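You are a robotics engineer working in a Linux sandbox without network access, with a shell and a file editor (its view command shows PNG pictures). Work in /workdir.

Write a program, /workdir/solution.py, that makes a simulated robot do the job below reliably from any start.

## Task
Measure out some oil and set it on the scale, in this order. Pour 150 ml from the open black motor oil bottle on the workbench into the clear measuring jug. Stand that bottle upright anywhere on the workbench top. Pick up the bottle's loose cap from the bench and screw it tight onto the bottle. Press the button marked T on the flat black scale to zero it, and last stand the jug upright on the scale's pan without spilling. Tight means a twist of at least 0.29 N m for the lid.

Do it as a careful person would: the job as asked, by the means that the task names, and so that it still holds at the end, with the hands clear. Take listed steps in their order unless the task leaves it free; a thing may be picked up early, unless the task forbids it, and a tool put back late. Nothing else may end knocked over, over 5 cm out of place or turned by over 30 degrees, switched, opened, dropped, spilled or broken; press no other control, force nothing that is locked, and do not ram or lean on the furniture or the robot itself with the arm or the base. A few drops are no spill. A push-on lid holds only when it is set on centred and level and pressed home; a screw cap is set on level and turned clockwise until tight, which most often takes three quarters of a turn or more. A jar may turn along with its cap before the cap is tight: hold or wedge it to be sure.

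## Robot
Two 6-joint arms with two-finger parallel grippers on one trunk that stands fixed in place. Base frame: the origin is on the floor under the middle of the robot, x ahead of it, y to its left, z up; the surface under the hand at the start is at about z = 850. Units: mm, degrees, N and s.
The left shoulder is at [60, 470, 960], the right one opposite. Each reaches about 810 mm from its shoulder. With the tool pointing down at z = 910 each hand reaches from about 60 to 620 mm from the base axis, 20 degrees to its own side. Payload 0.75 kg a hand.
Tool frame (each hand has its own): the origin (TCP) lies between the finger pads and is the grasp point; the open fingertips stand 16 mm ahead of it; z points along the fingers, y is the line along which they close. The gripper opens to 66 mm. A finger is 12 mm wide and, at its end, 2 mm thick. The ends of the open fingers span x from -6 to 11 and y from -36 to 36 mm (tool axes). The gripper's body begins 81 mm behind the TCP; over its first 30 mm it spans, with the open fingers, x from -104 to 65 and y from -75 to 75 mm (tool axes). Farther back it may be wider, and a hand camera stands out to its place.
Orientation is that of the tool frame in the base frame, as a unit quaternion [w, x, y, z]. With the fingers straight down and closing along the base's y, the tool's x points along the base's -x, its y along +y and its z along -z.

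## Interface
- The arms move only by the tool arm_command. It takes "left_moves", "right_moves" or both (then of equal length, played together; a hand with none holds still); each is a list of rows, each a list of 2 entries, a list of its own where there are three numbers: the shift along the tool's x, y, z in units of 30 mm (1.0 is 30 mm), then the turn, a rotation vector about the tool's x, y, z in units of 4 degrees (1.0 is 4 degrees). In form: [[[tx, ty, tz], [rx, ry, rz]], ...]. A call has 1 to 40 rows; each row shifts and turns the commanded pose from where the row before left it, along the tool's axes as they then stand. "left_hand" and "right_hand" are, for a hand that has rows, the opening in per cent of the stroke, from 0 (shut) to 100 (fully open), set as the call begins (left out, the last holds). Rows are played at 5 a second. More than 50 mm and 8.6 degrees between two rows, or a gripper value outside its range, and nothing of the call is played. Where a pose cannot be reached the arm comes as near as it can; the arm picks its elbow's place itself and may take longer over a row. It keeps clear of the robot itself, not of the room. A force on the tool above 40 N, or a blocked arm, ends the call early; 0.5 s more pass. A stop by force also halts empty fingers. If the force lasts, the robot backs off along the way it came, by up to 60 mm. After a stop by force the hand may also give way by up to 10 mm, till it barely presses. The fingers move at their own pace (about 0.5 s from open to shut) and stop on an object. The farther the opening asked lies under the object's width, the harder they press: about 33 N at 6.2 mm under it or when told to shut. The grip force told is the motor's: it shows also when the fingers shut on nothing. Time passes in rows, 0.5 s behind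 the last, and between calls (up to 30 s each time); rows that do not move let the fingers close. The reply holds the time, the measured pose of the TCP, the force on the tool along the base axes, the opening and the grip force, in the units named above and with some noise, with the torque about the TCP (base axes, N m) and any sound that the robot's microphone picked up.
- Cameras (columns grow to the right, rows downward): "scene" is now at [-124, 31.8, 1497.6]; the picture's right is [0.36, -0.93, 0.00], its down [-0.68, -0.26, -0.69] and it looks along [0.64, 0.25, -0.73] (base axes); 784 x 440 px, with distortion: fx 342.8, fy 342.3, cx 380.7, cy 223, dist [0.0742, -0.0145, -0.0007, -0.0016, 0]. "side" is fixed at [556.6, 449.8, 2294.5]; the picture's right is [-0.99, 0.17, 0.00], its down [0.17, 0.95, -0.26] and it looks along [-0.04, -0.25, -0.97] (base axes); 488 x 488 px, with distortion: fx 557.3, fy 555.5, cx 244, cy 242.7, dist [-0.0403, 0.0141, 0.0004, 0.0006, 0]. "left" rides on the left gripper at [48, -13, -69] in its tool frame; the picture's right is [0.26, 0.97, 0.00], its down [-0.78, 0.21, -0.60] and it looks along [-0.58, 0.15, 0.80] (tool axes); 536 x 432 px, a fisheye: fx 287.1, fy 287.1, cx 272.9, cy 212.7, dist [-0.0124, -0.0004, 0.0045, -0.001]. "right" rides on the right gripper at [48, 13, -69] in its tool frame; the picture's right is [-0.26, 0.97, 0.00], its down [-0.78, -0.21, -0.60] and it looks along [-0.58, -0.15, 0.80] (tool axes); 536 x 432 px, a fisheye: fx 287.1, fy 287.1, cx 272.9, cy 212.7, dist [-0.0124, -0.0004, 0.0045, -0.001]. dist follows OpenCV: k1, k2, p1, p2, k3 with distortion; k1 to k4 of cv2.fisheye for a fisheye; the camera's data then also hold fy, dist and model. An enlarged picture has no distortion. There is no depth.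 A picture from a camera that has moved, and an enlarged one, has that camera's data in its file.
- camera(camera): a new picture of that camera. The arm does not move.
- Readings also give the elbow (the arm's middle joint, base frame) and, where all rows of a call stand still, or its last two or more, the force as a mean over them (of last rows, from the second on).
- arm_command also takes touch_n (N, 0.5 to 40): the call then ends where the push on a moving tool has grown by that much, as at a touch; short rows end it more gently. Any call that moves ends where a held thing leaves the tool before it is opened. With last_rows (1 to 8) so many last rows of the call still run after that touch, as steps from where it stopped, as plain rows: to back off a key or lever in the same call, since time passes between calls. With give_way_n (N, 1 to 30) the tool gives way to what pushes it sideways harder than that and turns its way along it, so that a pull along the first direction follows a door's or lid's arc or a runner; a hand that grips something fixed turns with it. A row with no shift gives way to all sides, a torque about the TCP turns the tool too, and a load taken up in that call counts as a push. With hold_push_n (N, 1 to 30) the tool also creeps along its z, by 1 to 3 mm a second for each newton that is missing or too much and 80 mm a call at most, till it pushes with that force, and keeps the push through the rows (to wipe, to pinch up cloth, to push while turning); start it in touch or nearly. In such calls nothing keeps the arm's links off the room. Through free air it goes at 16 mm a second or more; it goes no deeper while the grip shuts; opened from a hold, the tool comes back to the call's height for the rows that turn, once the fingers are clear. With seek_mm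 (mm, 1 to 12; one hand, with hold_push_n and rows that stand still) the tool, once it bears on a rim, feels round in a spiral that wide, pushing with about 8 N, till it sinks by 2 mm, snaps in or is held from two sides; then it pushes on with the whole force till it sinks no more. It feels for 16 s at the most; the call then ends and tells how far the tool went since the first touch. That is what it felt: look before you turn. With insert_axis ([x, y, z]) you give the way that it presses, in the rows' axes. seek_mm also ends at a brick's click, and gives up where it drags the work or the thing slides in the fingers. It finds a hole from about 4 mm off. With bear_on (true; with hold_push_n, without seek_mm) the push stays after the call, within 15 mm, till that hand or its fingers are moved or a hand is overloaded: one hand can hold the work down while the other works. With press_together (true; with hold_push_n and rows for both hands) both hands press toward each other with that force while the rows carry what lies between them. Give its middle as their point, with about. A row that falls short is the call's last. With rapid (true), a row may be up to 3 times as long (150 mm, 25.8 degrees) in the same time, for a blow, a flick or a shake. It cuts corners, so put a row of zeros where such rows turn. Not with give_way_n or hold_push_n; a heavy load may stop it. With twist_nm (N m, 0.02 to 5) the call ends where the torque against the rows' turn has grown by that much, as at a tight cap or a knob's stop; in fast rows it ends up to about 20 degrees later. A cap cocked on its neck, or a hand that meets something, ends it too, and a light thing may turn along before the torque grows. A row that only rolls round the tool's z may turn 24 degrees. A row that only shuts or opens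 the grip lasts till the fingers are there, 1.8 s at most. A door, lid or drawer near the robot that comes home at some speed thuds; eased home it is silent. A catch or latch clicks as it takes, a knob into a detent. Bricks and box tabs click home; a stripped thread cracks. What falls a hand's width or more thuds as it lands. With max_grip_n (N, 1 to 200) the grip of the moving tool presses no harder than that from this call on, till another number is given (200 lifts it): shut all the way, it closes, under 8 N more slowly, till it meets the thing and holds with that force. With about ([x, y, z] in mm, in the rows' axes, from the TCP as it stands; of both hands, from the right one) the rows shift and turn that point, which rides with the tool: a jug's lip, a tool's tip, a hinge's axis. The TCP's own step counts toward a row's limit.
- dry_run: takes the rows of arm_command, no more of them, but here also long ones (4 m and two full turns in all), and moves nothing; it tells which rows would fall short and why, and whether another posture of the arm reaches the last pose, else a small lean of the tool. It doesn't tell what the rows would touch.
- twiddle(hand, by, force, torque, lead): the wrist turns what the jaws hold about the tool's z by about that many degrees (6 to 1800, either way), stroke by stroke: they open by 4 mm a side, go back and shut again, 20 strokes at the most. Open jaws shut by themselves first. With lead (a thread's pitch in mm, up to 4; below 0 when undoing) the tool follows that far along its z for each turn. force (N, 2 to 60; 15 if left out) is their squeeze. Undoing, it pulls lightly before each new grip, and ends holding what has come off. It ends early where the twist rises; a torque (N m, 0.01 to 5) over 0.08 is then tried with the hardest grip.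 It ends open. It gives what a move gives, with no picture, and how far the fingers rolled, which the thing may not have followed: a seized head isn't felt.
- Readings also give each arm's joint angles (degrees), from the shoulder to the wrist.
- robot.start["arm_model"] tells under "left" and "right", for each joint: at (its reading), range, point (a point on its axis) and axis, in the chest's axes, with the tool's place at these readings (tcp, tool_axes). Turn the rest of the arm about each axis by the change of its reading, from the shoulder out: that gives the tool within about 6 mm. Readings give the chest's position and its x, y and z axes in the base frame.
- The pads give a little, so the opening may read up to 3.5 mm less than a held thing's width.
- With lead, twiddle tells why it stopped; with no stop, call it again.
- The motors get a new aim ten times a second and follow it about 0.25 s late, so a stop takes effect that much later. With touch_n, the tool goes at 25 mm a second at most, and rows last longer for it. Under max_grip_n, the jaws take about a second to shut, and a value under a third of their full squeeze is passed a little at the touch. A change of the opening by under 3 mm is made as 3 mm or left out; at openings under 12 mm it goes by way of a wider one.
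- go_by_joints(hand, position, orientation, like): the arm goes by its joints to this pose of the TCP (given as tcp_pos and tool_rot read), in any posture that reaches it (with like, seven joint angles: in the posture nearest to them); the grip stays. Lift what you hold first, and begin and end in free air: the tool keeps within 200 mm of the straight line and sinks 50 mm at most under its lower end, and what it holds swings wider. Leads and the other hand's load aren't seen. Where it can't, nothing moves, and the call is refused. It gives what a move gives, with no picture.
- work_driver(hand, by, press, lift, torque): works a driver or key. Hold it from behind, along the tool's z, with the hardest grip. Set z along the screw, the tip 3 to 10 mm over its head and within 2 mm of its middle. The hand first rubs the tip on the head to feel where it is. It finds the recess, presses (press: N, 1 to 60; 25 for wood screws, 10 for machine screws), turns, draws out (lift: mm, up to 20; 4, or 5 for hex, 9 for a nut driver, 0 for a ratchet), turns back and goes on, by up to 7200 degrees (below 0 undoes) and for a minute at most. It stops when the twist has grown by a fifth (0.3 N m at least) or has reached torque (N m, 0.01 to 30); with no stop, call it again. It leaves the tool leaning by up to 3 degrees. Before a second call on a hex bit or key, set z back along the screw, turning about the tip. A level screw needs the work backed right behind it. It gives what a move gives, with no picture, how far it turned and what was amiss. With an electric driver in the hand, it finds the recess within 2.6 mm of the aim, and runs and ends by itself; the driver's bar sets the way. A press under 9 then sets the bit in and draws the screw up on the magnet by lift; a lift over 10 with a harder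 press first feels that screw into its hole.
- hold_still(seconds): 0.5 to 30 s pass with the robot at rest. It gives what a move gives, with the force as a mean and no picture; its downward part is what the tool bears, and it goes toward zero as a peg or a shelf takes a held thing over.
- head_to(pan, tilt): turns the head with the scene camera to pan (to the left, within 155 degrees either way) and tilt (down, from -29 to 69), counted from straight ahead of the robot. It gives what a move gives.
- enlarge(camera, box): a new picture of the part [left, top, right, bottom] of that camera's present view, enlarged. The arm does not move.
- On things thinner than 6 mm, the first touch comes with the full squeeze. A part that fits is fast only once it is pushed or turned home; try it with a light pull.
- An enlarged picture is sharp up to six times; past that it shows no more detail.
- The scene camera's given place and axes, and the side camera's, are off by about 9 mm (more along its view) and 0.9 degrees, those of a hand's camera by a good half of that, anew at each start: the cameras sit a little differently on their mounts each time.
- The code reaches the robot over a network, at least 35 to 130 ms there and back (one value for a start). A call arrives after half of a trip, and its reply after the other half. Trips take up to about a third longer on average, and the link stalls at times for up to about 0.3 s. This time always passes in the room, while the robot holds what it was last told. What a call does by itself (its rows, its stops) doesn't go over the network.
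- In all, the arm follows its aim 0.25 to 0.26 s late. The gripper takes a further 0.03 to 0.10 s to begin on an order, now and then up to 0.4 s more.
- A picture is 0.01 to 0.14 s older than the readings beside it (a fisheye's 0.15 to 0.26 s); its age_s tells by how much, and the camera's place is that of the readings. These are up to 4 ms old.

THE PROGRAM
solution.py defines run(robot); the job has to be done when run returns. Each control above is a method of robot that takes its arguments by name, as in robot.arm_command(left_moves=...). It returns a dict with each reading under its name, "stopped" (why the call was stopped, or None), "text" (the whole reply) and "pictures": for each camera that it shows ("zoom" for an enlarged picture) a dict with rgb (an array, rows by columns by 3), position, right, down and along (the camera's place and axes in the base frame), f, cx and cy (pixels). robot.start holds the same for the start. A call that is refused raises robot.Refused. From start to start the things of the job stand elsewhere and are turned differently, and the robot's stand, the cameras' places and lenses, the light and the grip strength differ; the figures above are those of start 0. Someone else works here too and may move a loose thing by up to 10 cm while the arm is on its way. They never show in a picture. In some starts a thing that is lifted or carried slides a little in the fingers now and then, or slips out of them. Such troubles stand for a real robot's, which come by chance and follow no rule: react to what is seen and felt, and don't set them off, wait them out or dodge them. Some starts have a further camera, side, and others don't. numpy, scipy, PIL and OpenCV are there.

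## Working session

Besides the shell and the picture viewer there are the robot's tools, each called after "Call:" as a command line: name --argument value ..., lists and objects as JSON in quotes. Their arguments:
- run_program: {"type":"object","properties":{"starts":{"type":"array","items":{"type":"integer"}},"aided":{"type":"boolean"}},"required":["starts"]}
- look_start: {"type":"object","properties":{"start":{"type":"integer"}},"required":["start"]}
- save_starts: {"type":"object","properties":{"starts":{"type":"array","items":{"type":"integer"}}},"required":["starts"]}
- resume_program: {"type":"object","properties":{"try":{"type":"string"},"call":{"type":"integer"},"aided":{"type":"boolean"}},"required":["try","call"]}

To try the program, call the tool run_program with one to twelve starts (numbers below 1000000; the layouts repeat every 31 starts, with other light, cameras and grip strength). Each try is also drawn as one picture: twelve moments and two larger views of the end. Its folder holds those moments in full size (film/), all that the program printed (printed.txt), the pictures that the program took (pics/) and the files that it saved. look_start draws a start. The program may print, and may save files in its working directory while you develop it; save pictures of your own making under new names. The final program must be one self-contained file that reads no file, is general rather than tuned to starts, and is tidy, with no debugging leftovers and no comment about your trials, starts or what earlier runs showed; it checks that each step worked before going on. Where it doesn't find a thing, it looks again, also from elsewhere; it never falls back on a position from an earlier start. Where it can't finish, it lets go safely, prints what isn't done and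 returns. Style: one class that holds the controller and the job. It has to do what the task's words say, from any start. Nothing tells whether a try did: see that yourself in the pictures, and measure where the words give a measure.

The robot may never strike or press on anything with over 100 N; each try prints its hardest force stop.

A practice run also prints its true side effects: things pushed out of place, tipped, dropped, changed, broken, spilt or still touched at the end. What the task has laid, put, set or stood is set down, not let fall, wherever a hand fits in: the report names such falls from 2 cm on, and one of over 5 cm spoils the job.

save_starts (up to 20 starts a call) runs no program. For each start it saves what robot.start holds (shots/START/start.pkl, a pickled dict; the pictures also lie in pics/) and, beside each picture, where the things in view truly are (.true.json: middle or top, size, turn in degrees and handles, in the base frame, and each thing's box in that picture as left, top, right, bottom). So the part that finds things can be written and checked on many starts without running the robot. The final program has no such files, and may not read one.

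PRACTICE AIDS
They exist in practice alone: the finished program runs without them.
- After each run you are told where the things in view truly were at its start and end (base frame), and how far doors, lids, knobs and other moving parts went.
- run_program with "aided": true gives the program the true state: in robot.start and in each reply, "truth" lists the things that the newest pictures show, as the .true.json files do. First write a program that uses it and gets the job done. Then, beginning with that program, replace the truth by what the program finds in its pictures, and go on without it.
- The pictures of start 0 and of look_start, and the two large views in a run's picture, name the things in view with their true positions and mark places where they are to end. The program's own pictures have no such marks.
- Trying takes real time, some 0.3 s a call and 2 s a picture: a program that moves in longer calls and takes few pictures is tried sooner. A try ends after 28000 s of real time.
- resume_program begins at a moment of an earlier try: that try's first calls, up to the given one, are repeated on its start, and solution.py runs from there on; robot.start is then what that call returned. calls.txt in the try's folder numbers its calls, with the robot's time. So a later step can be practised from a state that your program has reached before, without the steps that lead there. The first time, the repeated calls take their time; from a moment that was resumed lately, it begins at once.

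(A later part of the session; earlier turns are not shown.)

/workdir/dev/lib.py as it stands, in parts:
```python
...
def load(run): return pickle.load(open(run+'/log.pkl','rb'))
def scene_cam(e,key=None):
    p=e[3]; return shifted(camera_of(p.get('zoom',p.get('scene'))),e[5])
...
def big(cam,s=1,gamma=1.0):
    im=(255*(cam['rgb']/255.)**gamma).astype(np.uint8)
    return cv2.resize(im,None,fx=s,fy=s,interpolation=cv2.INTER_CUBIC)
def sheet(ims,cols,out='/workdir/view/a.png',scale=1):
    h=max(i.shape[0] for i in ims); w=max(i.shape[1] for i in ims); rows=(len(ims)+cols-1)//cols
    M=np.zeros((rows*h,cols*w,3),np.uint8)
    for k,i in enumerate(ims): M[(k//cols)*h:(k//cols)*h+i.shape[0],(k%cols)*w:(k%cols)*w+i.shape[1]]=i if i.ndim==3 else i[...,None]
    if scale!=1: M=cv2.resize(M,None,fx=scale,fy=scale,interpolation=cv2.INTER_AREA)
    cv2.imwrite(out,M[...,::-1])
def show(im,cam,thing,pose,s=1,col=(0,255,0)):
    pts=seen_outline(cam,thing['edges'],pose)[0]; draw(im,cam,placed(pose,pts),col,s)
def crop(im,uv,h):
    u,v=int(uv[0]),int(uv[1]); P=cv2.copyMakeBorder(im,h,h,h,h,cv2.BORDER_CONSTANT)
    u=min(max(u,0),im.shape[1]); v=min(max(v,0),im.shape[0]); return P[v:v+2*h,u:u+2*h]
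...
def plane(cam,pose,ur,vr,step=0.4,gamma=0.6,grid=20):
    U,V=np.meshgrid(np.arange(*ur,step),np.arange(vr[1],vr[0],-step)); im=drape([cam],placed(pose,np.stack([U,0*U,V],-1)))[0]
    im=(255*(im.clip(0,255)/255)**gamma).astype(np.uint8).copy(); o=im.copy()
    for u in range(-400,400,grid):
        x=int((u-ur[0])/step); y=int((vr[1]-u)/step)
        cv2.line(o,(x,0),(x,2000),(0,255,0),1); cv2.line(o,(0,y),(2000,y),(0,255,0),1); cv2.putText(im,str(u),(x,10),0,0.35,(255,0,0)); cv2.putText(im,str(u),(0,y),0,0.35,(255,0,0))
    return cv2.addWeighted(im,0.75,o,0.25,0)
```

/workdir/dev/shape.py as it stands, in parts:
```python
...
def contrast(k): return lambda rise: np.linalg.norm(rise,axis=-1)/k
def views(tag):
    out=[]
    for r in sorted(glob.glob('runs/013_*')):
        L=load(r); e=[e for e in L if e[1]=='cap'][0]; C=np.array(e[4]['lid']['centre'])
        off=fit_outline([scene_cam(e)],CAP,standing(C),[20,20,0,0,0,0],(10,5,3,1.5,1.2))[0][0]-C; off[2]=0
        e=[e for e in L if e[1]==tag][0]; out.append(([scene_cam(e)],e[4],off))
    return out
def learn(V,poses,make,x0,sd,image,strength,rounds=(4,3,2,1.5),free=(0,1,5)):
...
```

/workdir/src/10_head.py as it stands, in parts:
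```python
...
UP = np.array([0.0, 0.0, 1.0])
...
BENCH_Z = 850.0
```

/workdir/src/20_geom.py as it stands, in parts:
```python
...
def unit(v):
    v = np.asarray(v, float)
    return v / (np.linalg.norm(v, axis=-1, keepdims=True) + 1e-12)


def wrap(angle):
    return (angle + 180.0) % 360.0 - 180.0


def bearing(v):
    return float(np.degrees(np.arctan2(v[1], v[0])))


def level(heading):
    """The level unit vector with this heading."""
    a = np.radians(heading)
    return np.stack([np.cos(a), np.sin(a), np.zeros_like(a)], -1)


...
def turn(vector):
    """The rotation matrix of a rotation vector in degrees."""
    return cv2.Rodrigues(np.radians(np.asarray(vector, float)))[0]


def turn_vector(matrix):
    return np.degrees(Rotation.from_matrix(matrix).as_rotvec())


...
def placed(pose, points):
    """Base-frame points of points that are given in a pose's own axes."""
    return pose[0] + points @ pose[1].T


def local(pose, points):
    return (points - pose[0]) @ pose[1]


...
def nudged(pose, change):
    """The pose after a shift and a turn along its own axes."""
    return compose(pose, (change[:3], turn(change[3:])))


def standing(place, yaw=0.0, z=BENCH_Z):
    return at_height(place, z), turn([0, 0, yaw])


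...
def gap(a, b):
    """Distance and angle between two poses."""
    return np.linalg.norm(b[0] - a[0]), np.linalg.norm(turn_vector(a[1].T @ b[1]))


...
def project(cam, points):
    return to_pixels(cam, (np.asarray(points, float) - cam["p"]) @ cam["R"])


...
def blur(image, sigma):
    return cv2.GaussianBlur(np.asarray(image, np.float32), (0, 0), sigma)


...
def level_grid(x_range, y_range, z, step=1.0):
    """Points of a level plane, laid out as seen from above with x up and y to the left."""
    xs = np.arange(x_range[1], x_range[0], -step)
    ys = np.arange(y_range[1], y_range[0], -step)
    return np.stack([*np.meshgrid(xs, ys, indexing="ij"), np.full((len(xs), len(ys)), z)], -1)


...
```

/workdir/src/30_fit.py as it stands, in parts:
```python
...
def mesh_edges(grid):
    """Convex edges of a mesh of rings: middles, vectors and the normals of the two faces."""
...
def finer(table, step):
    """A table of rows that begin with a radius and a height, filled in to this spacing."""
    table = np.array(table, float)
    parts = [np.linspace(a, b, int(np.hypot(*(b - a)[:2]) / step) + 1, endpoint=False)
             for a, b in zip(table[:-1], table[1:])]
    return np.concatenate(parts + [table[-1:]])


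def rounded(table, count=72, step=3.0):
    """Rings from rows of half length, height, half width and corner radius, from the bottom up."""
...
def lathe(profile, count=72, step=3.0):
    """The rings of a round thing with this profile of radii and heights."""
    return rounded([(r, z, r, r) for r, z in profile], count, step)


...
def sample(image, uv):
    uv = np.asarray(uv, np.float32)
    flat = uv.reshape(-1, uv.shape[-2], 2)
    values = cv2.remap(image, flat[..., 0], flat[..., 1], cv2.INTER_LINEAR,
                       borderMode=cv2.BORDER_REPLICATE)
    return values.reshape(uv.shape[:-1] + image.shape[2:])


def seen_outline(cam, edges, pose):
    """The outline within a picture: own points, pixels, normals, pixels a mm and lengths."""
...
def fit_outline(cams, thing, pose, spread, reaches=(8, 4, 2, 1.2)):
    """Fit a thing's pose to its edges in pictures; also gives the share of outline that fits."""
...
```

View /workdir/view/a.png

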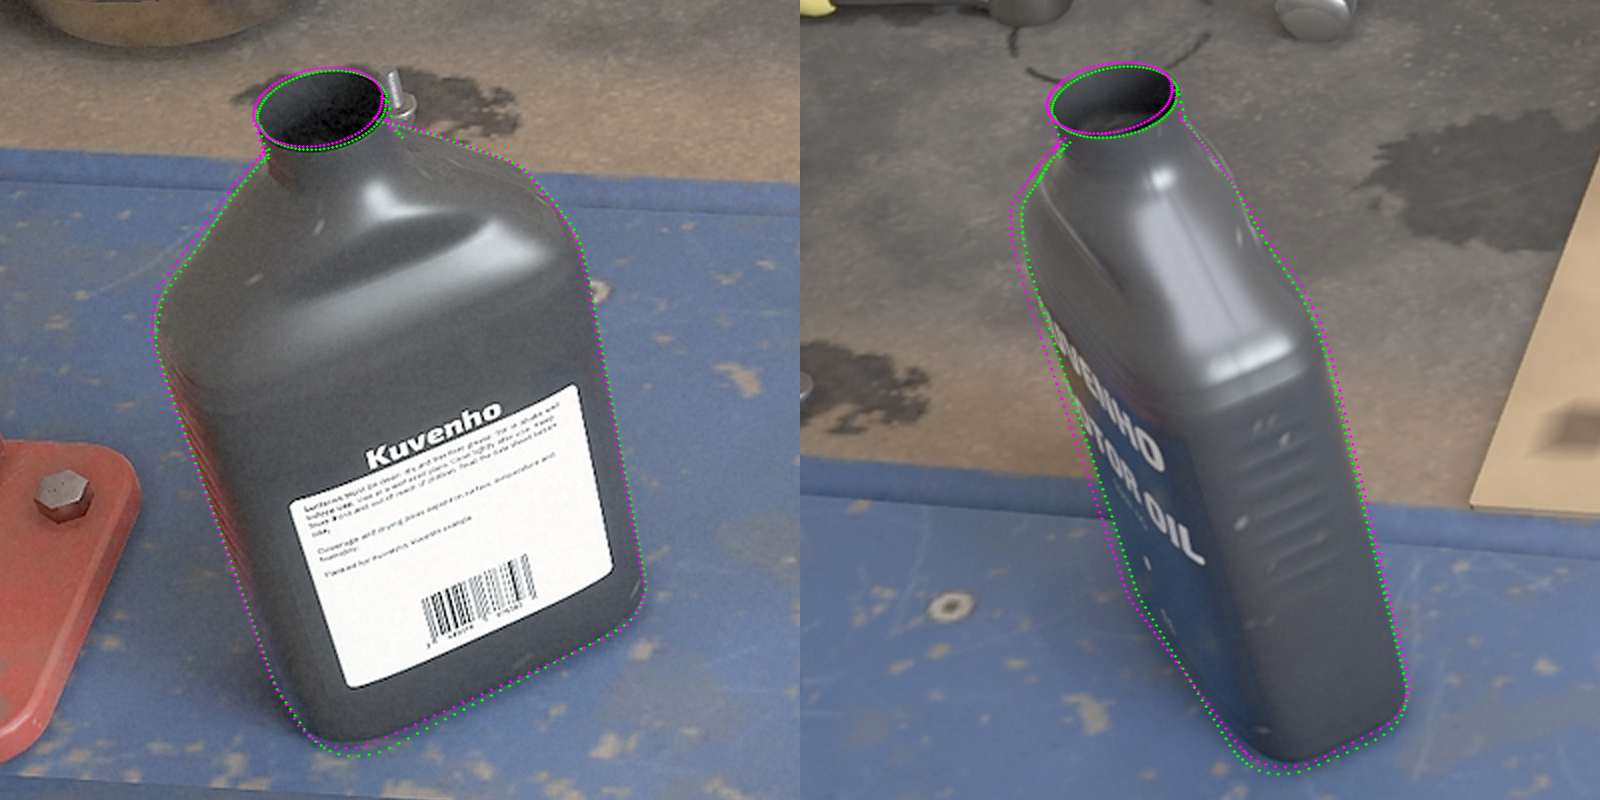

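```bash
cd /workdir && cat > dev/sj.py <<'E'
exec(open('/workdir/dev/shape.py').read())
W=views('jug'); V=[w[0] for w in W]; P0=[standing(np.array(t['measuring jug']['centre'])+o,t['measuring jug']['yaw']) for _,t,o in W]
poses=[nudged(p,np.array([-10.,0,0,0,0,0])) for p in P0]
def make(x):
    r0,r1,H,s,w,dr,z0,pw=x
    prof=[(0.1,0),(r0-1,0),(r0,1.5)]+[(r0+(r1-r0)*k/30,H*k/30) for k in range(1,31)]+[(r1-1.5,H),(r1-1.7,H-4)]
    G=lathe(prof,96,1e3); a=np.abs(wrap(np.arange(96)*360/96-180))
    b=(np.clip(1-a/w,0,1)**(pw/10))[None]*np.clip((G[...,2]-z0)/(H-z0),0,1)**2
    return mesh_edges(G+b[...,None]*(s*level(np.arange(96)*360/96)-dr*UP))
x,thing=learn(V,poses,make,np.array([49,58,145,16,40,0,100,15.]),np.array([3,3,3,5,10,3,10,5.]),colours,contrast(0.06),rounds=(4,3,3,2,1.5))
ims=[]
for cams,p,q in zip(V,poses,P0):
    print(local(q,p[0]),turn_vector(q[1].T@p[1])[2])
    im=big(cams[0],1,0.8); show(im,cams[0],thing,p); ims.append(crop(im,project(cams[0],p[0]+UP*75),220))
sheet(ims,4)
pickle.dump((V,poses,P0),open('/tmp/jug.pkl','wb'))
E
time python3 dev/sj.py
```

```text
4 0.5946792851164637 [48.8, 58.6, 144.9, 15.2, 42.7, 0.2, 102.6, 18.5]
3 0.4829195691300877 [48.7, 58.7, 145.0, 15.1, 44.1, 0.4, 103.2, 19.9]
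3 0.501530174686134 [48.7, 58.9, 145.1, 14.8, 41.5, 0.8, 106.5, 19.0]
2 0.36042295056990326 [48.7, 59.1, 145.2, 14.3, 37.8, 0.8, 106.3, 17.1]
1.5 0.2986861334195788 [48.7, 59.1, 145.2, 14.3, 35.9, 0.7, 106.7, 16.0]
[-14.04  -0.22   0.  ] -0.15155477601882703
[-14.4   -0.32   0.  ] 0.6840683749258385
[-16.42   0.99   0.  ] -2.569697782249344
[-17.36   0.95   0.  ] -1.5179579282234679
[-14.92   2.72   0.  ] -0.9087502970841211
[-14.03   1.35   0.  ] 1.216578189563495
[-14.18  -0.34   0.  ] 0.3763906269124628
[-13.77  -0.08   0.  ] -0.602973484733057
real	0m12.893s
user	0m13.808s
sys	0m0.288s
```

View /workdir/view/a.png

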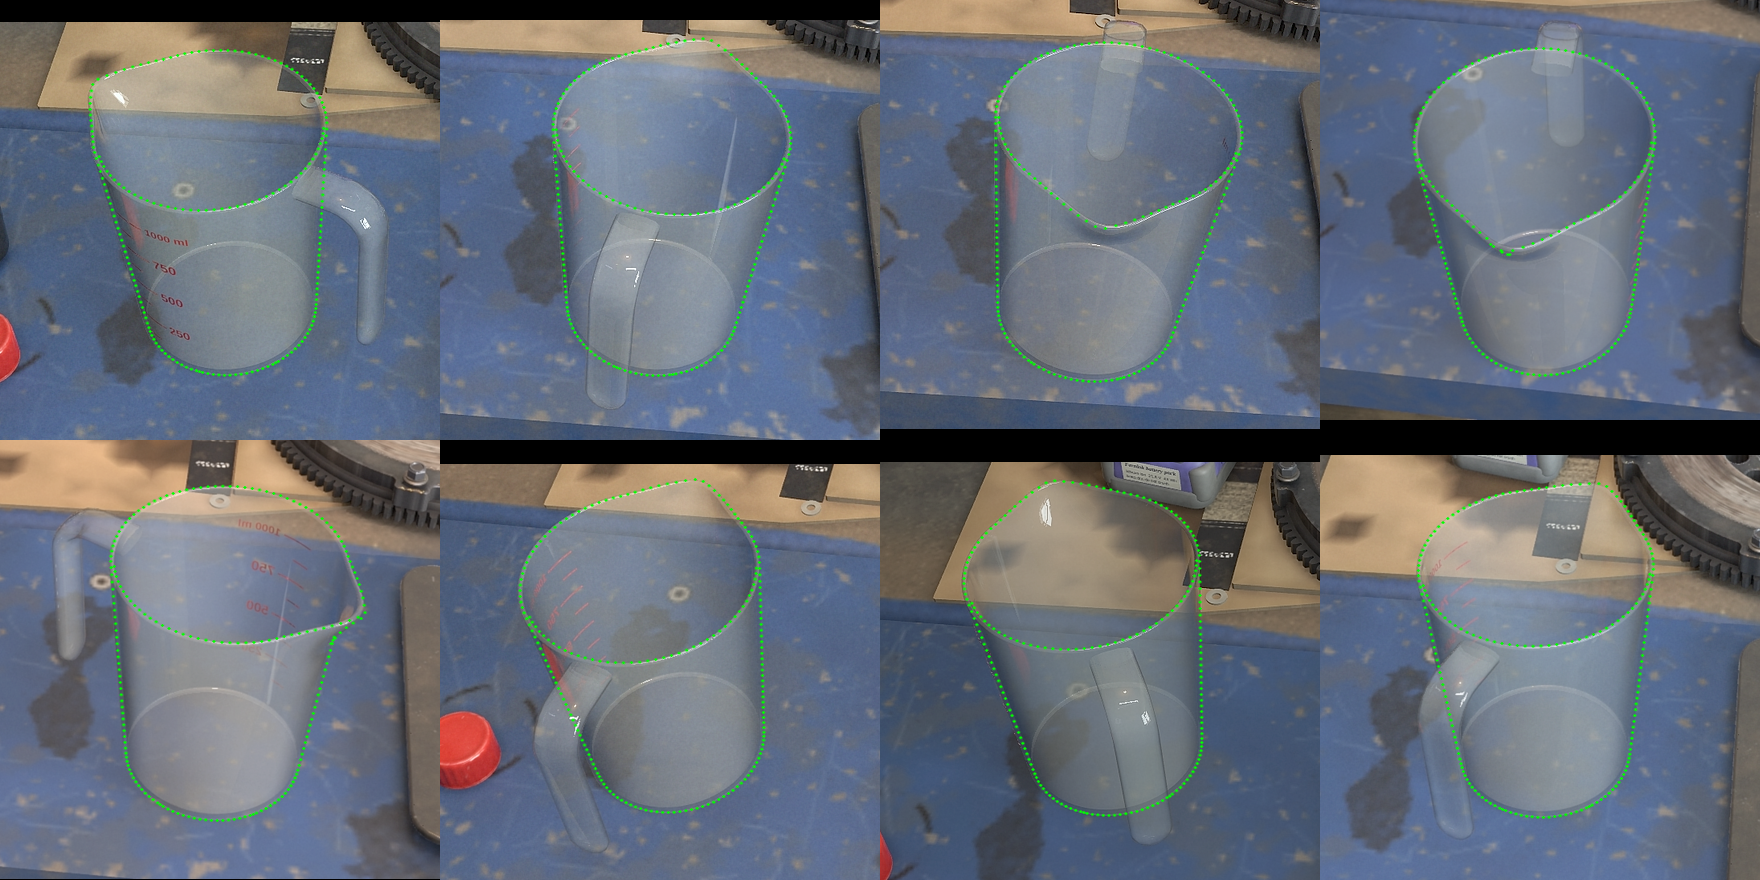

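```bash
cd /workdir && cat > dev/v2.py <<'E'
exec(open('/workdir/dev/shape.py').read())
V,poses,P0=pickle.load(open('/tmp/jug.pkl','rb'))
ims=[plane(V[k][0],poses[k],(-80,120),(-10,170),0.35,0.9,10) for k in (0,4)]
W=views('scale'); cams,t,o=W[2]; c=np.array(t['parts scale pan']['top'])+o-[18,0,0]
ims.append(plane(cams[0],(c,turn([0,0,-90])@turn([-90,0,0])),(-100,100),(-120,120),0.4,0.8,10))
sheet(ims,3)
E
python3 dev/v2.py
```

```text
(no output)
```

View /workdir/view/a.png

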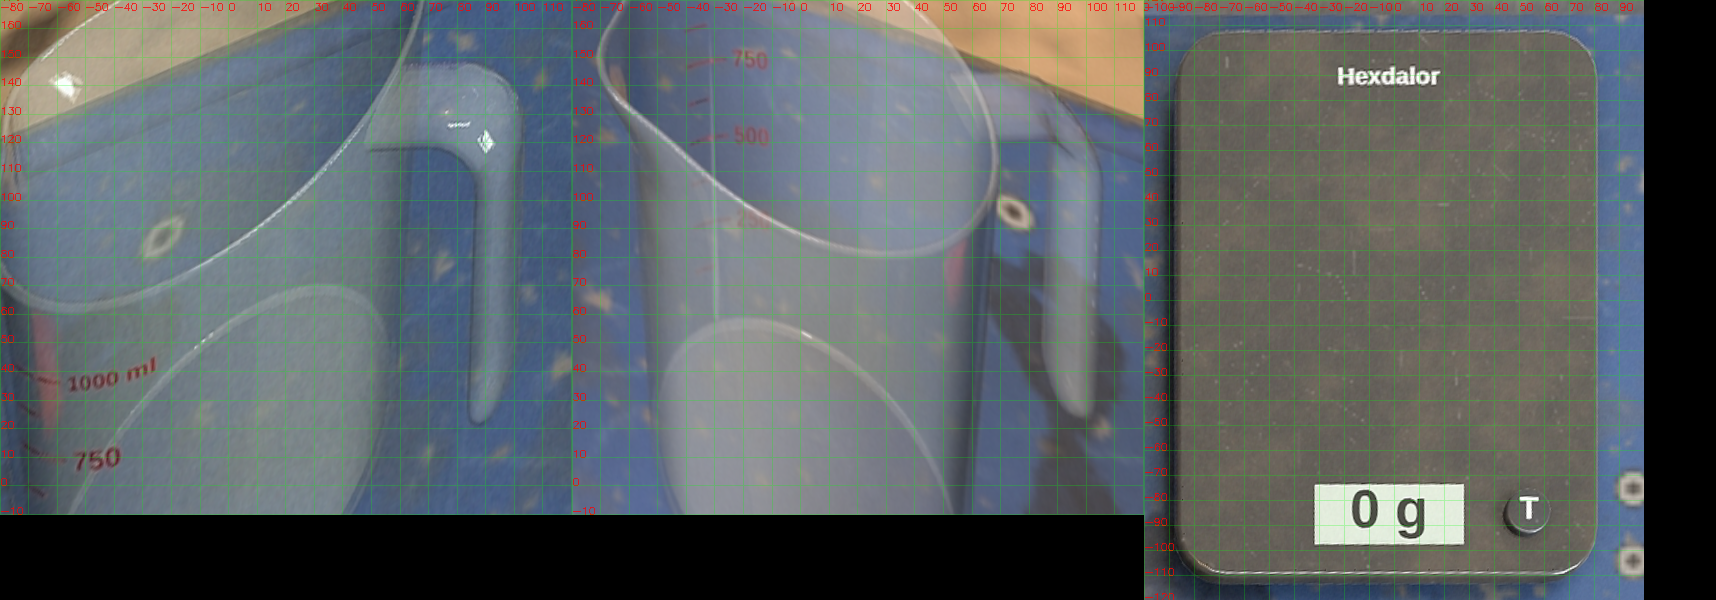

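```bash
cd /workdir && cat > src/40_things.py <<'E'


# ---------------------------------------------------------------- the things

def redness(rgb):
    rgb = blur(rgb, 0.8)
    return ((rgb[..., 0] - rgb[..., 1:].max(-1)) / (rgb.max(-1) + 25))[..., None]


def log_colours(rgb):
    return blur(np.log(rgb + 20.0), 0.8)


def contrast(full):
    return lambda rise: np.linalg.norm(rise, axis=-1) / full


def jug_edges():
    """A tapered beaker with its spout toward -x and a flat hook of a handle toward +x."""
    wall = lathe([(0.1, 0), (48, 0), (48.8, 1.5), (JUG_RADIUS, JUG_HEIGHT),
                  (JUG_RADIUS - 1.5, JUG_HEIGHT), (JUG_RADIUS - 1.7, JUG_HEIGHT - 3)], 96)
    angles = np.arange(96) * 360 / 96
    spout = np.clip(1 - np.abs(angles - 180) / 36, 0, 1) ** 1.6
    rise = np.clip((wall[..., 2] - 107) / (JUG_HEIGHT - 107), 0, 1) ** 2
    wall += 14.3 * (spout * rise)[..., None] * level(angles)
    path = np.insert(finer([(57, 133), (80, 132), (90, 125), (93, 112), (92, 70), (89, 34)], 3),
                     1, 0, axis=1)
    normals = np.cross([0, 1, 0], unit(np.gradient(path, axis=0)))
    around = level(np.arange(16) * 22.5)
    handle = path[:, None] + 4.5 * around[:, :1] * normals[:, None] + 11 * around * [0, 1, 0]
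    floor = lathe([(46.5, 1.5), (47, 2.5), (0.1, 2.5)], 96, 50)
    return np.concatenate([mesh_edges(part) for part in (wall, handle, floor)])


def scale_edges():
    """A flat slab with its display and its button toward -x."""
    def slab(length, width, corner, low, high, count):
        return rounded([(length, low, width, corner), (length, high, width, corner),
                        (0.1, high, 0.1, 0.1)], count, 200)

    parts = (slab(110, 85, 20, 13, PAN_Z, 240), slab(12, 30, 0.5, 17.9, PAN_Z, 64) + [-86, 0, 0],
             slab(9, 9, 9, PAN_Z, BUTTON[2], 24) + BUTTON * [1, 1, 0])
    return np.concatenate([mesh_edges(part) for part in parts])


CAP_HEIGHT = 22.0
MOUTH_Z, MOUTH_RADIUS = 210.0, 16.6
JUG_HEIGHT, JUG_RADIUS = 145.0, 59.1
PAN_Z, PAN, BUTTON = 18.0, np.array([18.0, 0.0, 18.0]), np.array([-86.0, -55.0, 21.0])
THINGS = {
    "cap": {"edges": mesh_edges(lathe([(0.1, 0), (19.8, 0), (19.8, 1.5), (19.4, 2), (19.3, 20.3),
                                       (18, CAP_HEIGHT), (0.1, CAP_HEIGHT)], 48)),
            "image": redness, "strength": lambda rise: -rise[..., 0] / 0.12,
            "faint": 0.15, "yaws": [0]},
    "bottle": {"edges": mesh_edges(rounded(
        [(0.1, 0, 0.1, 0.1), (53, 0, 24, 15), (56.5, 2, 27, 17), (58.1, 6, 28.5, 18.5),
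         (58.1, 135, 28.5, 18.5), (57.7, 148, 27.8, 18.5), (54.3, 158, 26.8, 19.5),
         (43, 170, 23.7, 19.3), (30.3, 182, 22, 18), (19, 192, 18.8, 17), (16.5, 198, 16.5, 16.5),
         (16.6, 210, 16.6, 16.6), (16.2, 210, 16.2, 16.2), (16.2, 207, 16.2, 16.2)], 96)),
        "image": log_colours, "strength": contrast(0.12), "faint": 0.08, "yaws": range(0, 180, 10)},
    "jug": {"edges": jug_edges(), "image": log_colours, "strength": contrast(0.06),
            "faint": 0.04, "yaws": range(0, 360, 20)},
    "scale": {"edges": scale_edges(), "image": log_colours, "strength": contrast(0.12),
              "faint": 0.08, "yaws": range(0, 360, 6)}}
E
cat >> src/30_fit.py <<'E'


def edge_directions(image, faint):
    """Each pixel's edge direction at twice its angle, with a length that nears 1 on clear edges."""
    du, dv = (cv2.Sobel(image, cv2.CV_32F, *order, scale=0.25).reshape(*image.shape[:2], -1)
              for order in ((1, 0), (0, 1)))
    field = np.stack([(du * du - dv * dv).sum(-1), (2 * du * dv).sum(-1)], -1)
    return field / ((du * du + dv * dv).sum(-1) + faint ** 2)[..., None]


def search(cam, thing, x_range, y_range, step=4.0, count=4, z=BENCH_Z):
    """The standing poses within an area whose outlines lie best along a picture's edges."""
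    block = 12
    grid = level_grid(x_range, y_range, z, step)
    field = edge_directions(thing["image"](cam["rgb"]), thing["faint"])
    per_mm = cam["f"][0] / np.linalg.norm(grid.mean((0, 1)) - cam["p"])
    field = blur(field, max(0.5 * step * per_mm, 0.6))
    found = []
    for r in range(0, grid.shape[0], block):
        for c in range(0, grid.shape[1], block):
            spots = grid[r:r + block, c:c + block].reshape(-1, 3)
            middle = spots.mean(0)
            for yaw in thing["yaws"]:
                pose = standing(middle, yaw, z)
                points, uv, across, _, lengths = seen_outline(cam, thing["edges"], pose)
                if len(uv) < 20:
                    continue
                pick = np.searchsorted(np.cumsum(lengths), np.linspace(0, 0.999, 120) * lengths.sum())
                points, uv, (u, v) = placed(pose, points[pick]), uv[pick], across[pick].T
                slopes = np.array([project(cam, points + way) - uv for way in np.eye(3)[:2]])
                values = sample(field, uv + np.tensordot((spots - middle)[:, :2], slopes, 1))
                scores = (values * np.c_[u * u - v * v, 2 * u * v]).sum(-1).mean(-1)
                found.append((scores.max(), spots[scores.argmax()], yaw))
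    best = []
    for score, spot, yaw in sorted(found, key=lambda entry: -entry[0]):
        if all(np.linalg.norm(spot - other) > 20 or abs(wrap(yaw - turned)) > 45
               for _, other, turned in best):
            best.append((score, spot, yaw))
        if len(best) == count:
            break
    return [(standing(spot, yaw, z), score) for score, spot, yaw in best]
E
sed -i 's/^def colours.*$/CAP=THINGS["cap"]; BOTTLE=THINGS["bottle"]; colours=log_colours/; /^def contrast/d' dev/shape.py
cat > dev/t_search.py <<'E'
exec(open('/workdir/dev/lib.py').read())
NAMES={'cap':'lid','bottle':'motor oil bottle','jug':'measuring jug','scale':'parts scale pan'}
def truepose(t,k):
    o=t[NAMES[k]]
    if k=='scale': return standing(np.array(o['top'])-[18,0,0],0)
    p=standing(o['centre'],o['yaw']); return nudged(p,np.array([-14.,0,0,0,0,0])) if k=='jug' else p
if __name__=='__main__':
  for r in sorted(glob.glob('runs/013_*')):
    e=[e for e in load(r) if e[1]=='over'][0]; cam=scene_cam(e); cx=e[4]['lid']['centre'][0]; print(r)
    for k in THINGS:
        t=time.time(); f=search(cam,THINGS[k],(cx-80,cx+220),(-450,700)); q=truepose(e[4],k)
        print('  ',k,round(time.time()-t,1),[(int(gap(p,q)[0]),int(gap(p,q)[1]),round(float(s),2)) for p,s in f])
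E
python3 dev/t_search.py
```

```text
runs/013_start14
   cap 0.4 [(8, 89, 0.7), (327, 89, 0.34), (414, 89, 0.25), (369, 89, 0.24)]
   bottle 8.6 [(8, 172, 0.65), (39, 172, 0.44), (122, 172, 0.35), (76, 172, 0.35)]
   jug 8.3 [(11, 14, 0.49), (11, 94, 0.43), (7, 66, 0.42), (11, 174, 0.39)]
   scale 17.1 [(10, 0, 0.7), (15, 180, 0.64), (736, 90, 0.62), (762, 174, 0.57)]
runs/013_start17
   cap 0.3 [(4, 89, 0.69), (407, 89, 0.27), (336, 89, 0.22), (369, 89, 0.21)]
   bottle 8.7 [(7, 0, 0.71), (7, 48, 0.54), (3, 139, 0.47), (35, 31, 0.42)]
   jug 9.8 [(4, 154, 0.52), (1, 4, 0.5), (1, 95, 0.48), (359, 15, 0.46)]
   scale 19.9 [(8, 0, 0.74), (10, 180, 0.68), (43, 90, 0.63), (43, 89, 0.62)]
runs/013_start20
   cap 0.3 [(4, 89, 0.68), (322, 89, 0.3), (395, 89, 0.27), (454, 89, 0.25)]
   bottle 8.9 [(3, 2, 0.73), (4, 47, 0.58), (445, 67, 0.44), (409, 36, 0.43)]
   jug 8.9 [(5, 13, 0.52), (5, 46, 0.47), (5, 166, 0.47), (326, 66, 0.47)]
   scale 19.5 [(8, 0, 0.66), (8, 180, 0.61), (171, 180, 0.59), (45, 89, 0.56)]
runs/013_start22
   cap 0.5 [(4, 89, 0.67), (318, 89, 0.34), (406, 89, 0.26), (365, 89, 0.23)]
   bottle 9.8 [(9, 167, 0.66), (28, 167, 0.42), (432, 133, 0.37), (51, 157, 0.34)]
   jug 8.7 [(1, 0, 0.63), (5, 180, 0.52), (5, 100, 0.51), (1, 60, 0.47)]
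   scale 18.5 [(2, 0, 0.72), (2, 180, 0.65), (728, 96, 0.65), (728, 84, 0.58)]
runs/013_start23
   cap 0.4 [(10, 89, 0.69), (319, 89, 0.3), (405, 89, 0.26), (359, 89, 0.24)]
   bottle 8.8 [(10, 3, 0.71), (10, 46, 0.57), (12, 136, 0.45), (322, 46, 0.44)]
   jug 10.2 [(5, 5, 0.5), (341, 115, 0.49), (8, 75, 0.47), (8, 124, 0.46)]
   scale 18.7 [(6, 0, 0.7), (6, 180, 0.61), (855, 174, 0.57), (853, 174, 0.56)]
runs/013_start25
   cap 0.4 [(5, 89, 0.67), (324, 89, 0.35), (378, 89, 0.23), (334, 89, 0.21)]
   bottle 9.4 [(3, 165, 0.71), (3, 145, 0.58), (4, 35, 0.47), (25, 155, 0.43)]
   jug 8.5 [(1, 11, 0.53), (1, 70, 0.47), (1, 48, 0.45), (1, 171, 0.43)]
   scale 18.7 [(2, 0, 0.69), (10, 180, 0.64), (37, 180, 0.57), (42, 89, 0.55)]
runs/013_start3
   cap 0.3 [(4, 89, 0.68), (324, 89, 0.36), (378, 89, 0.22), (331, 89, 0.21)]
   bottle 8.6 [(1, 179, 0.64), (1, 9, 0.57), (36, 18, 0.45), (21, 28, 0.4)]
   jug 9.4 [(7, 12, 0.54), (347, 7, 0.41), (7, 153, 0.4), (7, 87, 0.38)]
   scale 18.5 [(2, 0, 0.69), (2, 180, 0.65), (38, 180, 0.57), (42, 89, 0.56)]
runs/013_start7
   cap 0.5 [(2, 89, 0.69), (322, 89, 0.32), (409, 89, 0.24), (372, 89, 0.23)]
   bottle 10.3 [(9, 6, 0.64), (9, 54, 0.47), (16, 36, 0.43), (31, 16, 0.42)]
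   jug 11.4 [(4, 0, 0.52), (1, 100, 0.45), (6, 59, 0.43), (318, 80, 0.42)]
   scale 20.5 [(2, 0, 0.71), (2, 180, 0.67), (735, 96, 0.66), (758, 174, 0.59)]
```

```bash
cd /workdir && python3 - <<'E'
s=open('src/30_fit.py').read()
a=s.index('def search')
s=s[:a]+'''def search(cam, thing, x_range, y_range, step, count, z=BENCH_Z):
    """The best separate standing poses in an area, by how their outlines lie along edges."""
    grid = level_grid(x_range, y_range, z, step)
    field = edge_directions(thing["image"](cam["rgb"]), thing["faint"])
    per_mm = cam["f"][0] / np.linalg.norm(grid.mean((0, 1)) - cam["p"])
    field = blur(field, max(0.4 * step * per_mm, 0.6))
    found = []
    for rows in np.array_split(grid, 1 + int(np.ptp(x_range) / 110), 0):
        for block in np.array_split(rows, 1 + int(np.ptp(y_range) / 110), 1):
            spots = block.reshape(-1, 3)
            middle = spots.mean(0)
            for yaw in thing["yaws"]:
                pose = standing(middle, yaw, z)
                points, uv, across, _, lengths = seen_outline(cam, thing["edges"], pose)
                if len(uv) < 20:
                    continue
                way = np.cumsum(lengths)
                pick = np.searchsorted(way, np.linspace(0, 0.999, 150) * way[-1])
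                points, uv, (u, v) = placed(pose, points[pick]), uv[pick], across[pick].T
                slopes = np.array([project(cam, points + axis) - uv for axis in np.eye(3)[:2]])
                values = sample(field, uv + np.tensordot((spots - middle)[:, :2], slopes, 1))
                scores = values.reshape(len(spots), -1) @ np.c_[u * u - v * v, 2 * u * v].ravel()
                found.append((scores.max(), spots[scores.argmax()], yaw))
    best = []
    for _, spot, yaw in sorted(found, key=lambda entry: -entry[0]):
        if len(best) < count and all(np.linalg.norm(spot - other[0]) > 30 for other in best):
            best.append(standing(spot, yaw, z))
    return best
'''
open('src/30_fit.py','w').write(s)
s=open('src/40_things.py').read()
s=s.replace('range(0, 360, 6)','range(0, 360, 10)').replace('range(0, 360, 20)','range(0, 360, 15)')
open('src/40_things.py','w').write(s)
E
cat > dev/t_search.py <<'E'
exec(open('/workdir/dev/lib.py').read())
import json
NAMES={'cap':'lid','bottle':'motor oil bottle','jug':'measuring jug','scale':'parts scale pan'}
def truepose(t,k):
    o=t[NAMES[k]]
    if k=='scale': return standing(np.array(o['top'])-[18,0,0],0)
    p=standing(o['centre'],o['yaw']); return nudged(p,np.array([-14.,0,0,0,0,0])) if k=='jug' else p
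if __name__=='__main__':
  for r in sorted(glob.glob('runs/013_*')):
    L=load(r); e=[e for e in L if e[1]=='over'][0]; cam=scene_cam(e); cx=e[4]['lid']['centre'][0]; print(r)
    for k in THINGS:
        t=time.time(); f=search(cam,THINGS[k],(cx-70,cx+210),(-450,700),5,4); q=truepose(e[4],k); t=time.time()-t
        z=scene_cam([e for e in L if e[1]==k][0]); t2=time.time(); out=[]
        for c in (q[0]+[6,5,0],q[0]+[50,40,0]):
            p=search(z,THINGS[k],(c[0]-14,c[0]+14),(c[1]-14,c[1]+14),2,1)[0]; p,sh=fit_outline([z],THINGS[k],p,[10,10,0,0,0,10*(k!='cap')],(5,3,2,1.2)); out.append((round(gap(p,q)[0],1),round(gap(p,q)[1],1),round(sh,2)))
        print('  ',k,round(t,1),[(int(gap(p,q)[0]),int(gap(p,q)[1])) for p in f],round(time.time()-t2,1),np.array(out).tolist())
E
python3 dev/t_search.py
```

```text
runs/013_start14
   cap 0.1 [(10, 89), (325, 89), (425, 89), (328, 89)] 0.2 [[7.0, 90.0, 0.84], [61.0, 90.0, 0.11]]
   bottle 2.2 [(6, 172), (317, 142), (82, 172), (186, 152)] 0.3 [[7.8, 176.8, 0.67], [67.5, 179.2, 0.44]]
   jug 3.5 [(11, 9), (194, 140), (197, 171), (271, 54)] 0.3 [[7.0, 23.4, 0.62], [70.6, 66.0, 0.33]]
   scale 3.3 [(11, 0), (737, 90), (54, 89), (743, 90)] 0.4 [[7.2, 0.1, 0.74], [49.5, 89.8, 0.6]]
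runs/013_start17
   cap 0.2 [(5, 89), (408, 89), (370, 89), (581, 89)] 0.2 [[5.7, 90.0, 0.82], [55.2, 90.0, 0.03]]
   bottle 2.7 [(6, 0), (351, 119), (520, 59), (37, 31)] 0.2 [[6.7, 1.8, 0.8], [72.4, 12.4, 0.33]]
   jug 3.0 [(3, 0), (362, 89), (383, 15), (727, 75)] 0.3 [[5.3, 0.1, 0.67], [71.2, 75.7, 0.32]]
   scale 2.9 [(5, 0), (46, 90), (30, 180), (31, 89)] 0.2 [[8.3, 0.2, 0.73], [61.6, 89.5, 0.53]]
runs/013_start20
   cap 0.1 [(5, 89), (325, 89), (400, 89), (454, 89)] 0.2 [[1.8, 90.0, 0.84], [52.2, 90.0, 0.06]]
   bottle 2.1 [(5, 2), (342, 36), (377, 7), (218, 36)] 0.2 [[2.1, 3.9, 0.82], [51.1, 125.9, 0.48]]
   jug 3.7 [(4, 39), (325, 174), (344, 171), (765, 96)] 0.4 [[0.6, 38.6, 0.64], [50.1, 84.8, 0.35]]
   scale 3.7 [(7, 0), (171, 180), (910, 180), (46, 90)] 0.2 [[3.5, 0.4, 0.77], [61.8, 90.2, 0.58]]
runs/013_start22
   cap 0.2 [(5, 89), (315, 89), (409, 89), (326, 89)] 0.3 [[4.9, 90.0, 0.83], [51.5, 90.0, 0.08]]
   bottle 2.4 [(7, 177), (432, 133), (280, 177), (55, 157)] 0.2 [[7.3, 176.4, 0.78], [74.5, 165.7, 0.36]]
   jug 2.8 [(6, 0), (157, 105), (325, 105), (265, 75)] 0.3 [[5.6, 0.1, 0.64], [74.2, 90.9, 0.25]]
   scale 3.4 [(5, 0), (732, 90), (755, 170), (36, 89)] 0.3 [[6.1, 0.5, 0.7], [51.8, 149.1, 0.26]]
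runs/013_start23
   cap 0.2 [(11, 89), (320, 89), (402, 89), (466, 89)] 0.3 [[8.1, 90.0, 0.84], [55.8, 90.0, 0.08]]
   bottle 2.3 [(10, 3), (364, 26), (334, 46), (456, 46)] 0.2 [[9.6, 3.1, 0.83], [54.7, 85.6, 0.35]]
   jug 2.8 [(342, 115), (3, 5), (511, 124), (632, 5)] 0.3 [[6.4, 0.4, 0.62], [57.7, 114.6, 0.27]]
   scale 3.1 [(5, 0), (831, 80), (734, 90), (36, 90)] 0.3 [[3.4, 0.9, 0.75], [62.7, 90.7, 0.35]]
runs/013_start25
   cap 0.2 [(0, 89), (325, 89), (445, 89), (426, 89)] 0.3 [[0.7, 90.0, 0.77], [55.7, 90.0, 0.09]]
   bottle 2.9 [(4, 165), (46, 125), (195, 45), (348, 84)] 0.2 [[0.8, 178.9, 0.73], [50.4, 177.2, 0.42]]
   jug 2.8 [(4, 4), (363, 26), (110, 41), (487, 34)] 0.3 [[1.3, 1.2, 0.75], [60.8, 86.0, 0.34]]
   scale 2.9 [(0, 0), (40, 89), (448, 90), (741, 100)] 0.3 [[0.7, 0.1, 0.72], [59.1, 149.3, 0.34]]
runs/013_start3
   cap 0.2 [(0, 89), (325, 89), (447, 89), (426, 89)] 0.2 [[1.5, 90.0, 0.79], [56.1, 90.0, 0.07]]
   bottle 2.4 [(3, 179), (37, 18), (206, 18), (339, 58)] 0.2 [[0.8, 179.5, 0.81], [48.9, 152.7, 0.52]]
   jug 3.0 [(3, 12), (348, 12), (503, 62), (34, 27)] 0.3 [[1.5, 13.3, 0.68], [66.3, 18.8, 0.32]]
   scale 2.9 [(5, 0), (44, 89), (423, 90), (736, 100)] 0.3 [[1.4, 0.1, 0.68], [44.5, 89.9, 0.54]]
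runs/013_start7
   cap 0.1 [(0, 89), (320, 89), (413, 89), (426, 89)] 0.3 [[5.2, 90.0, 0.83], [50.8, 90.0, 0.08]]
   bottle 2.2 [(8, 6), (293, 86), (41, 96), (482, 6)] 0.3 [[5.9, 1.2, 0.84], [63.4, 98.2, 0.42]]
   jug 3.2 [(6, 5), (320, 80), (292, 80), (128, 80)] 0.4 [[5.2, 4.3, 0.59], [49.0, 84.3, 0.31]]
   scale 2.9 [(0, 0), (736, 100), (736, 90), (36, 89)] 0.2 [[6.4, 0.1, 0.71], [63.4, 89.4, 0.37]]
```

```bash
cd /workdir && cat > dev/v2.py <<'E'
__name__='x'; exec(open('/workdir/dev/t_search.py').read())
ims=[]; k='jug'
for n in (14,20,3,7,17,23):
    L=load('runs/013_start%d'%n); e=[e for e in L if e[1]==k][0]; z=scene_cam(e); q=truepose(e[4],k); c=q[0]
    p=search(z,THINGS[k],(c[0]-14,c[0]+14),(c[1]-14,c[1]+14),2,1)[0]; y=bearing(q[1][:,0])
    p,sh=fit_outline([z],THINGS[k],standing(p[0],y),[10,10,0,0,0,1],(5,3,2,1.2))
    im=big(z,1,0.8); show(im,z,THINGS[k],p); ims.append(crop(im,project(z,p[0]+UP*75),250))
    print(n,[round(fit_outline([z],THINGS[k],standing(p[0],y+d),[1,1,0,0,0,1],(1.5,))[1],2) for d in range(-40,41,5)])
sheet(ims,3)
E
python3 dev/v2.py
```

```text
14 [0.59, 0.59, 0.6, 0.62, 0.61, 0.63, 0.64, 0.62, 0.73, 0.67, 0.61, 0.62, 0.64, 0.6, 0.62, 0.59, 0.64]
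20 [0.58, 0.59, 0.56, 0.57, 0.57, 0.57, 0.6, 0.59, 0.66, 0.63, 0.56, 0.56, 0.58, 0.55, 0.58, 0.59, 0.56]
3 [0.63, 0.62, 0.62, 0.62, 0.63, 0.66, 0.62, 0.62, 0.75, 0.61, 0.64, 0.64, 0.63, 0.63, 0.62, 0.6, 0.61]
7 [0.57, 0.57, 0.56, 0.58, 0.6, 0.56, 0.58, 0.6, 0.67, 0.57, 0.61, 0.56, 0.56, 0.56, 0.54, 0.55, 0.53]
17 [0.57, 0.56, 0.56, 0.59, 0.57, 0.58, 0.57, 0.61, 0.64, 0.57, 0.58, 0.6, 0.57, 0.56, 0.54, 0.56, 0.57]
23 [0.52, 0.53, 0.54, 0.53, 0.54, 0.6, 0.54, 0.57, 0.59, 0.53, 0.53, 0.58, 0.53, 0.53, 0.54, 0.53, 0.52]
```

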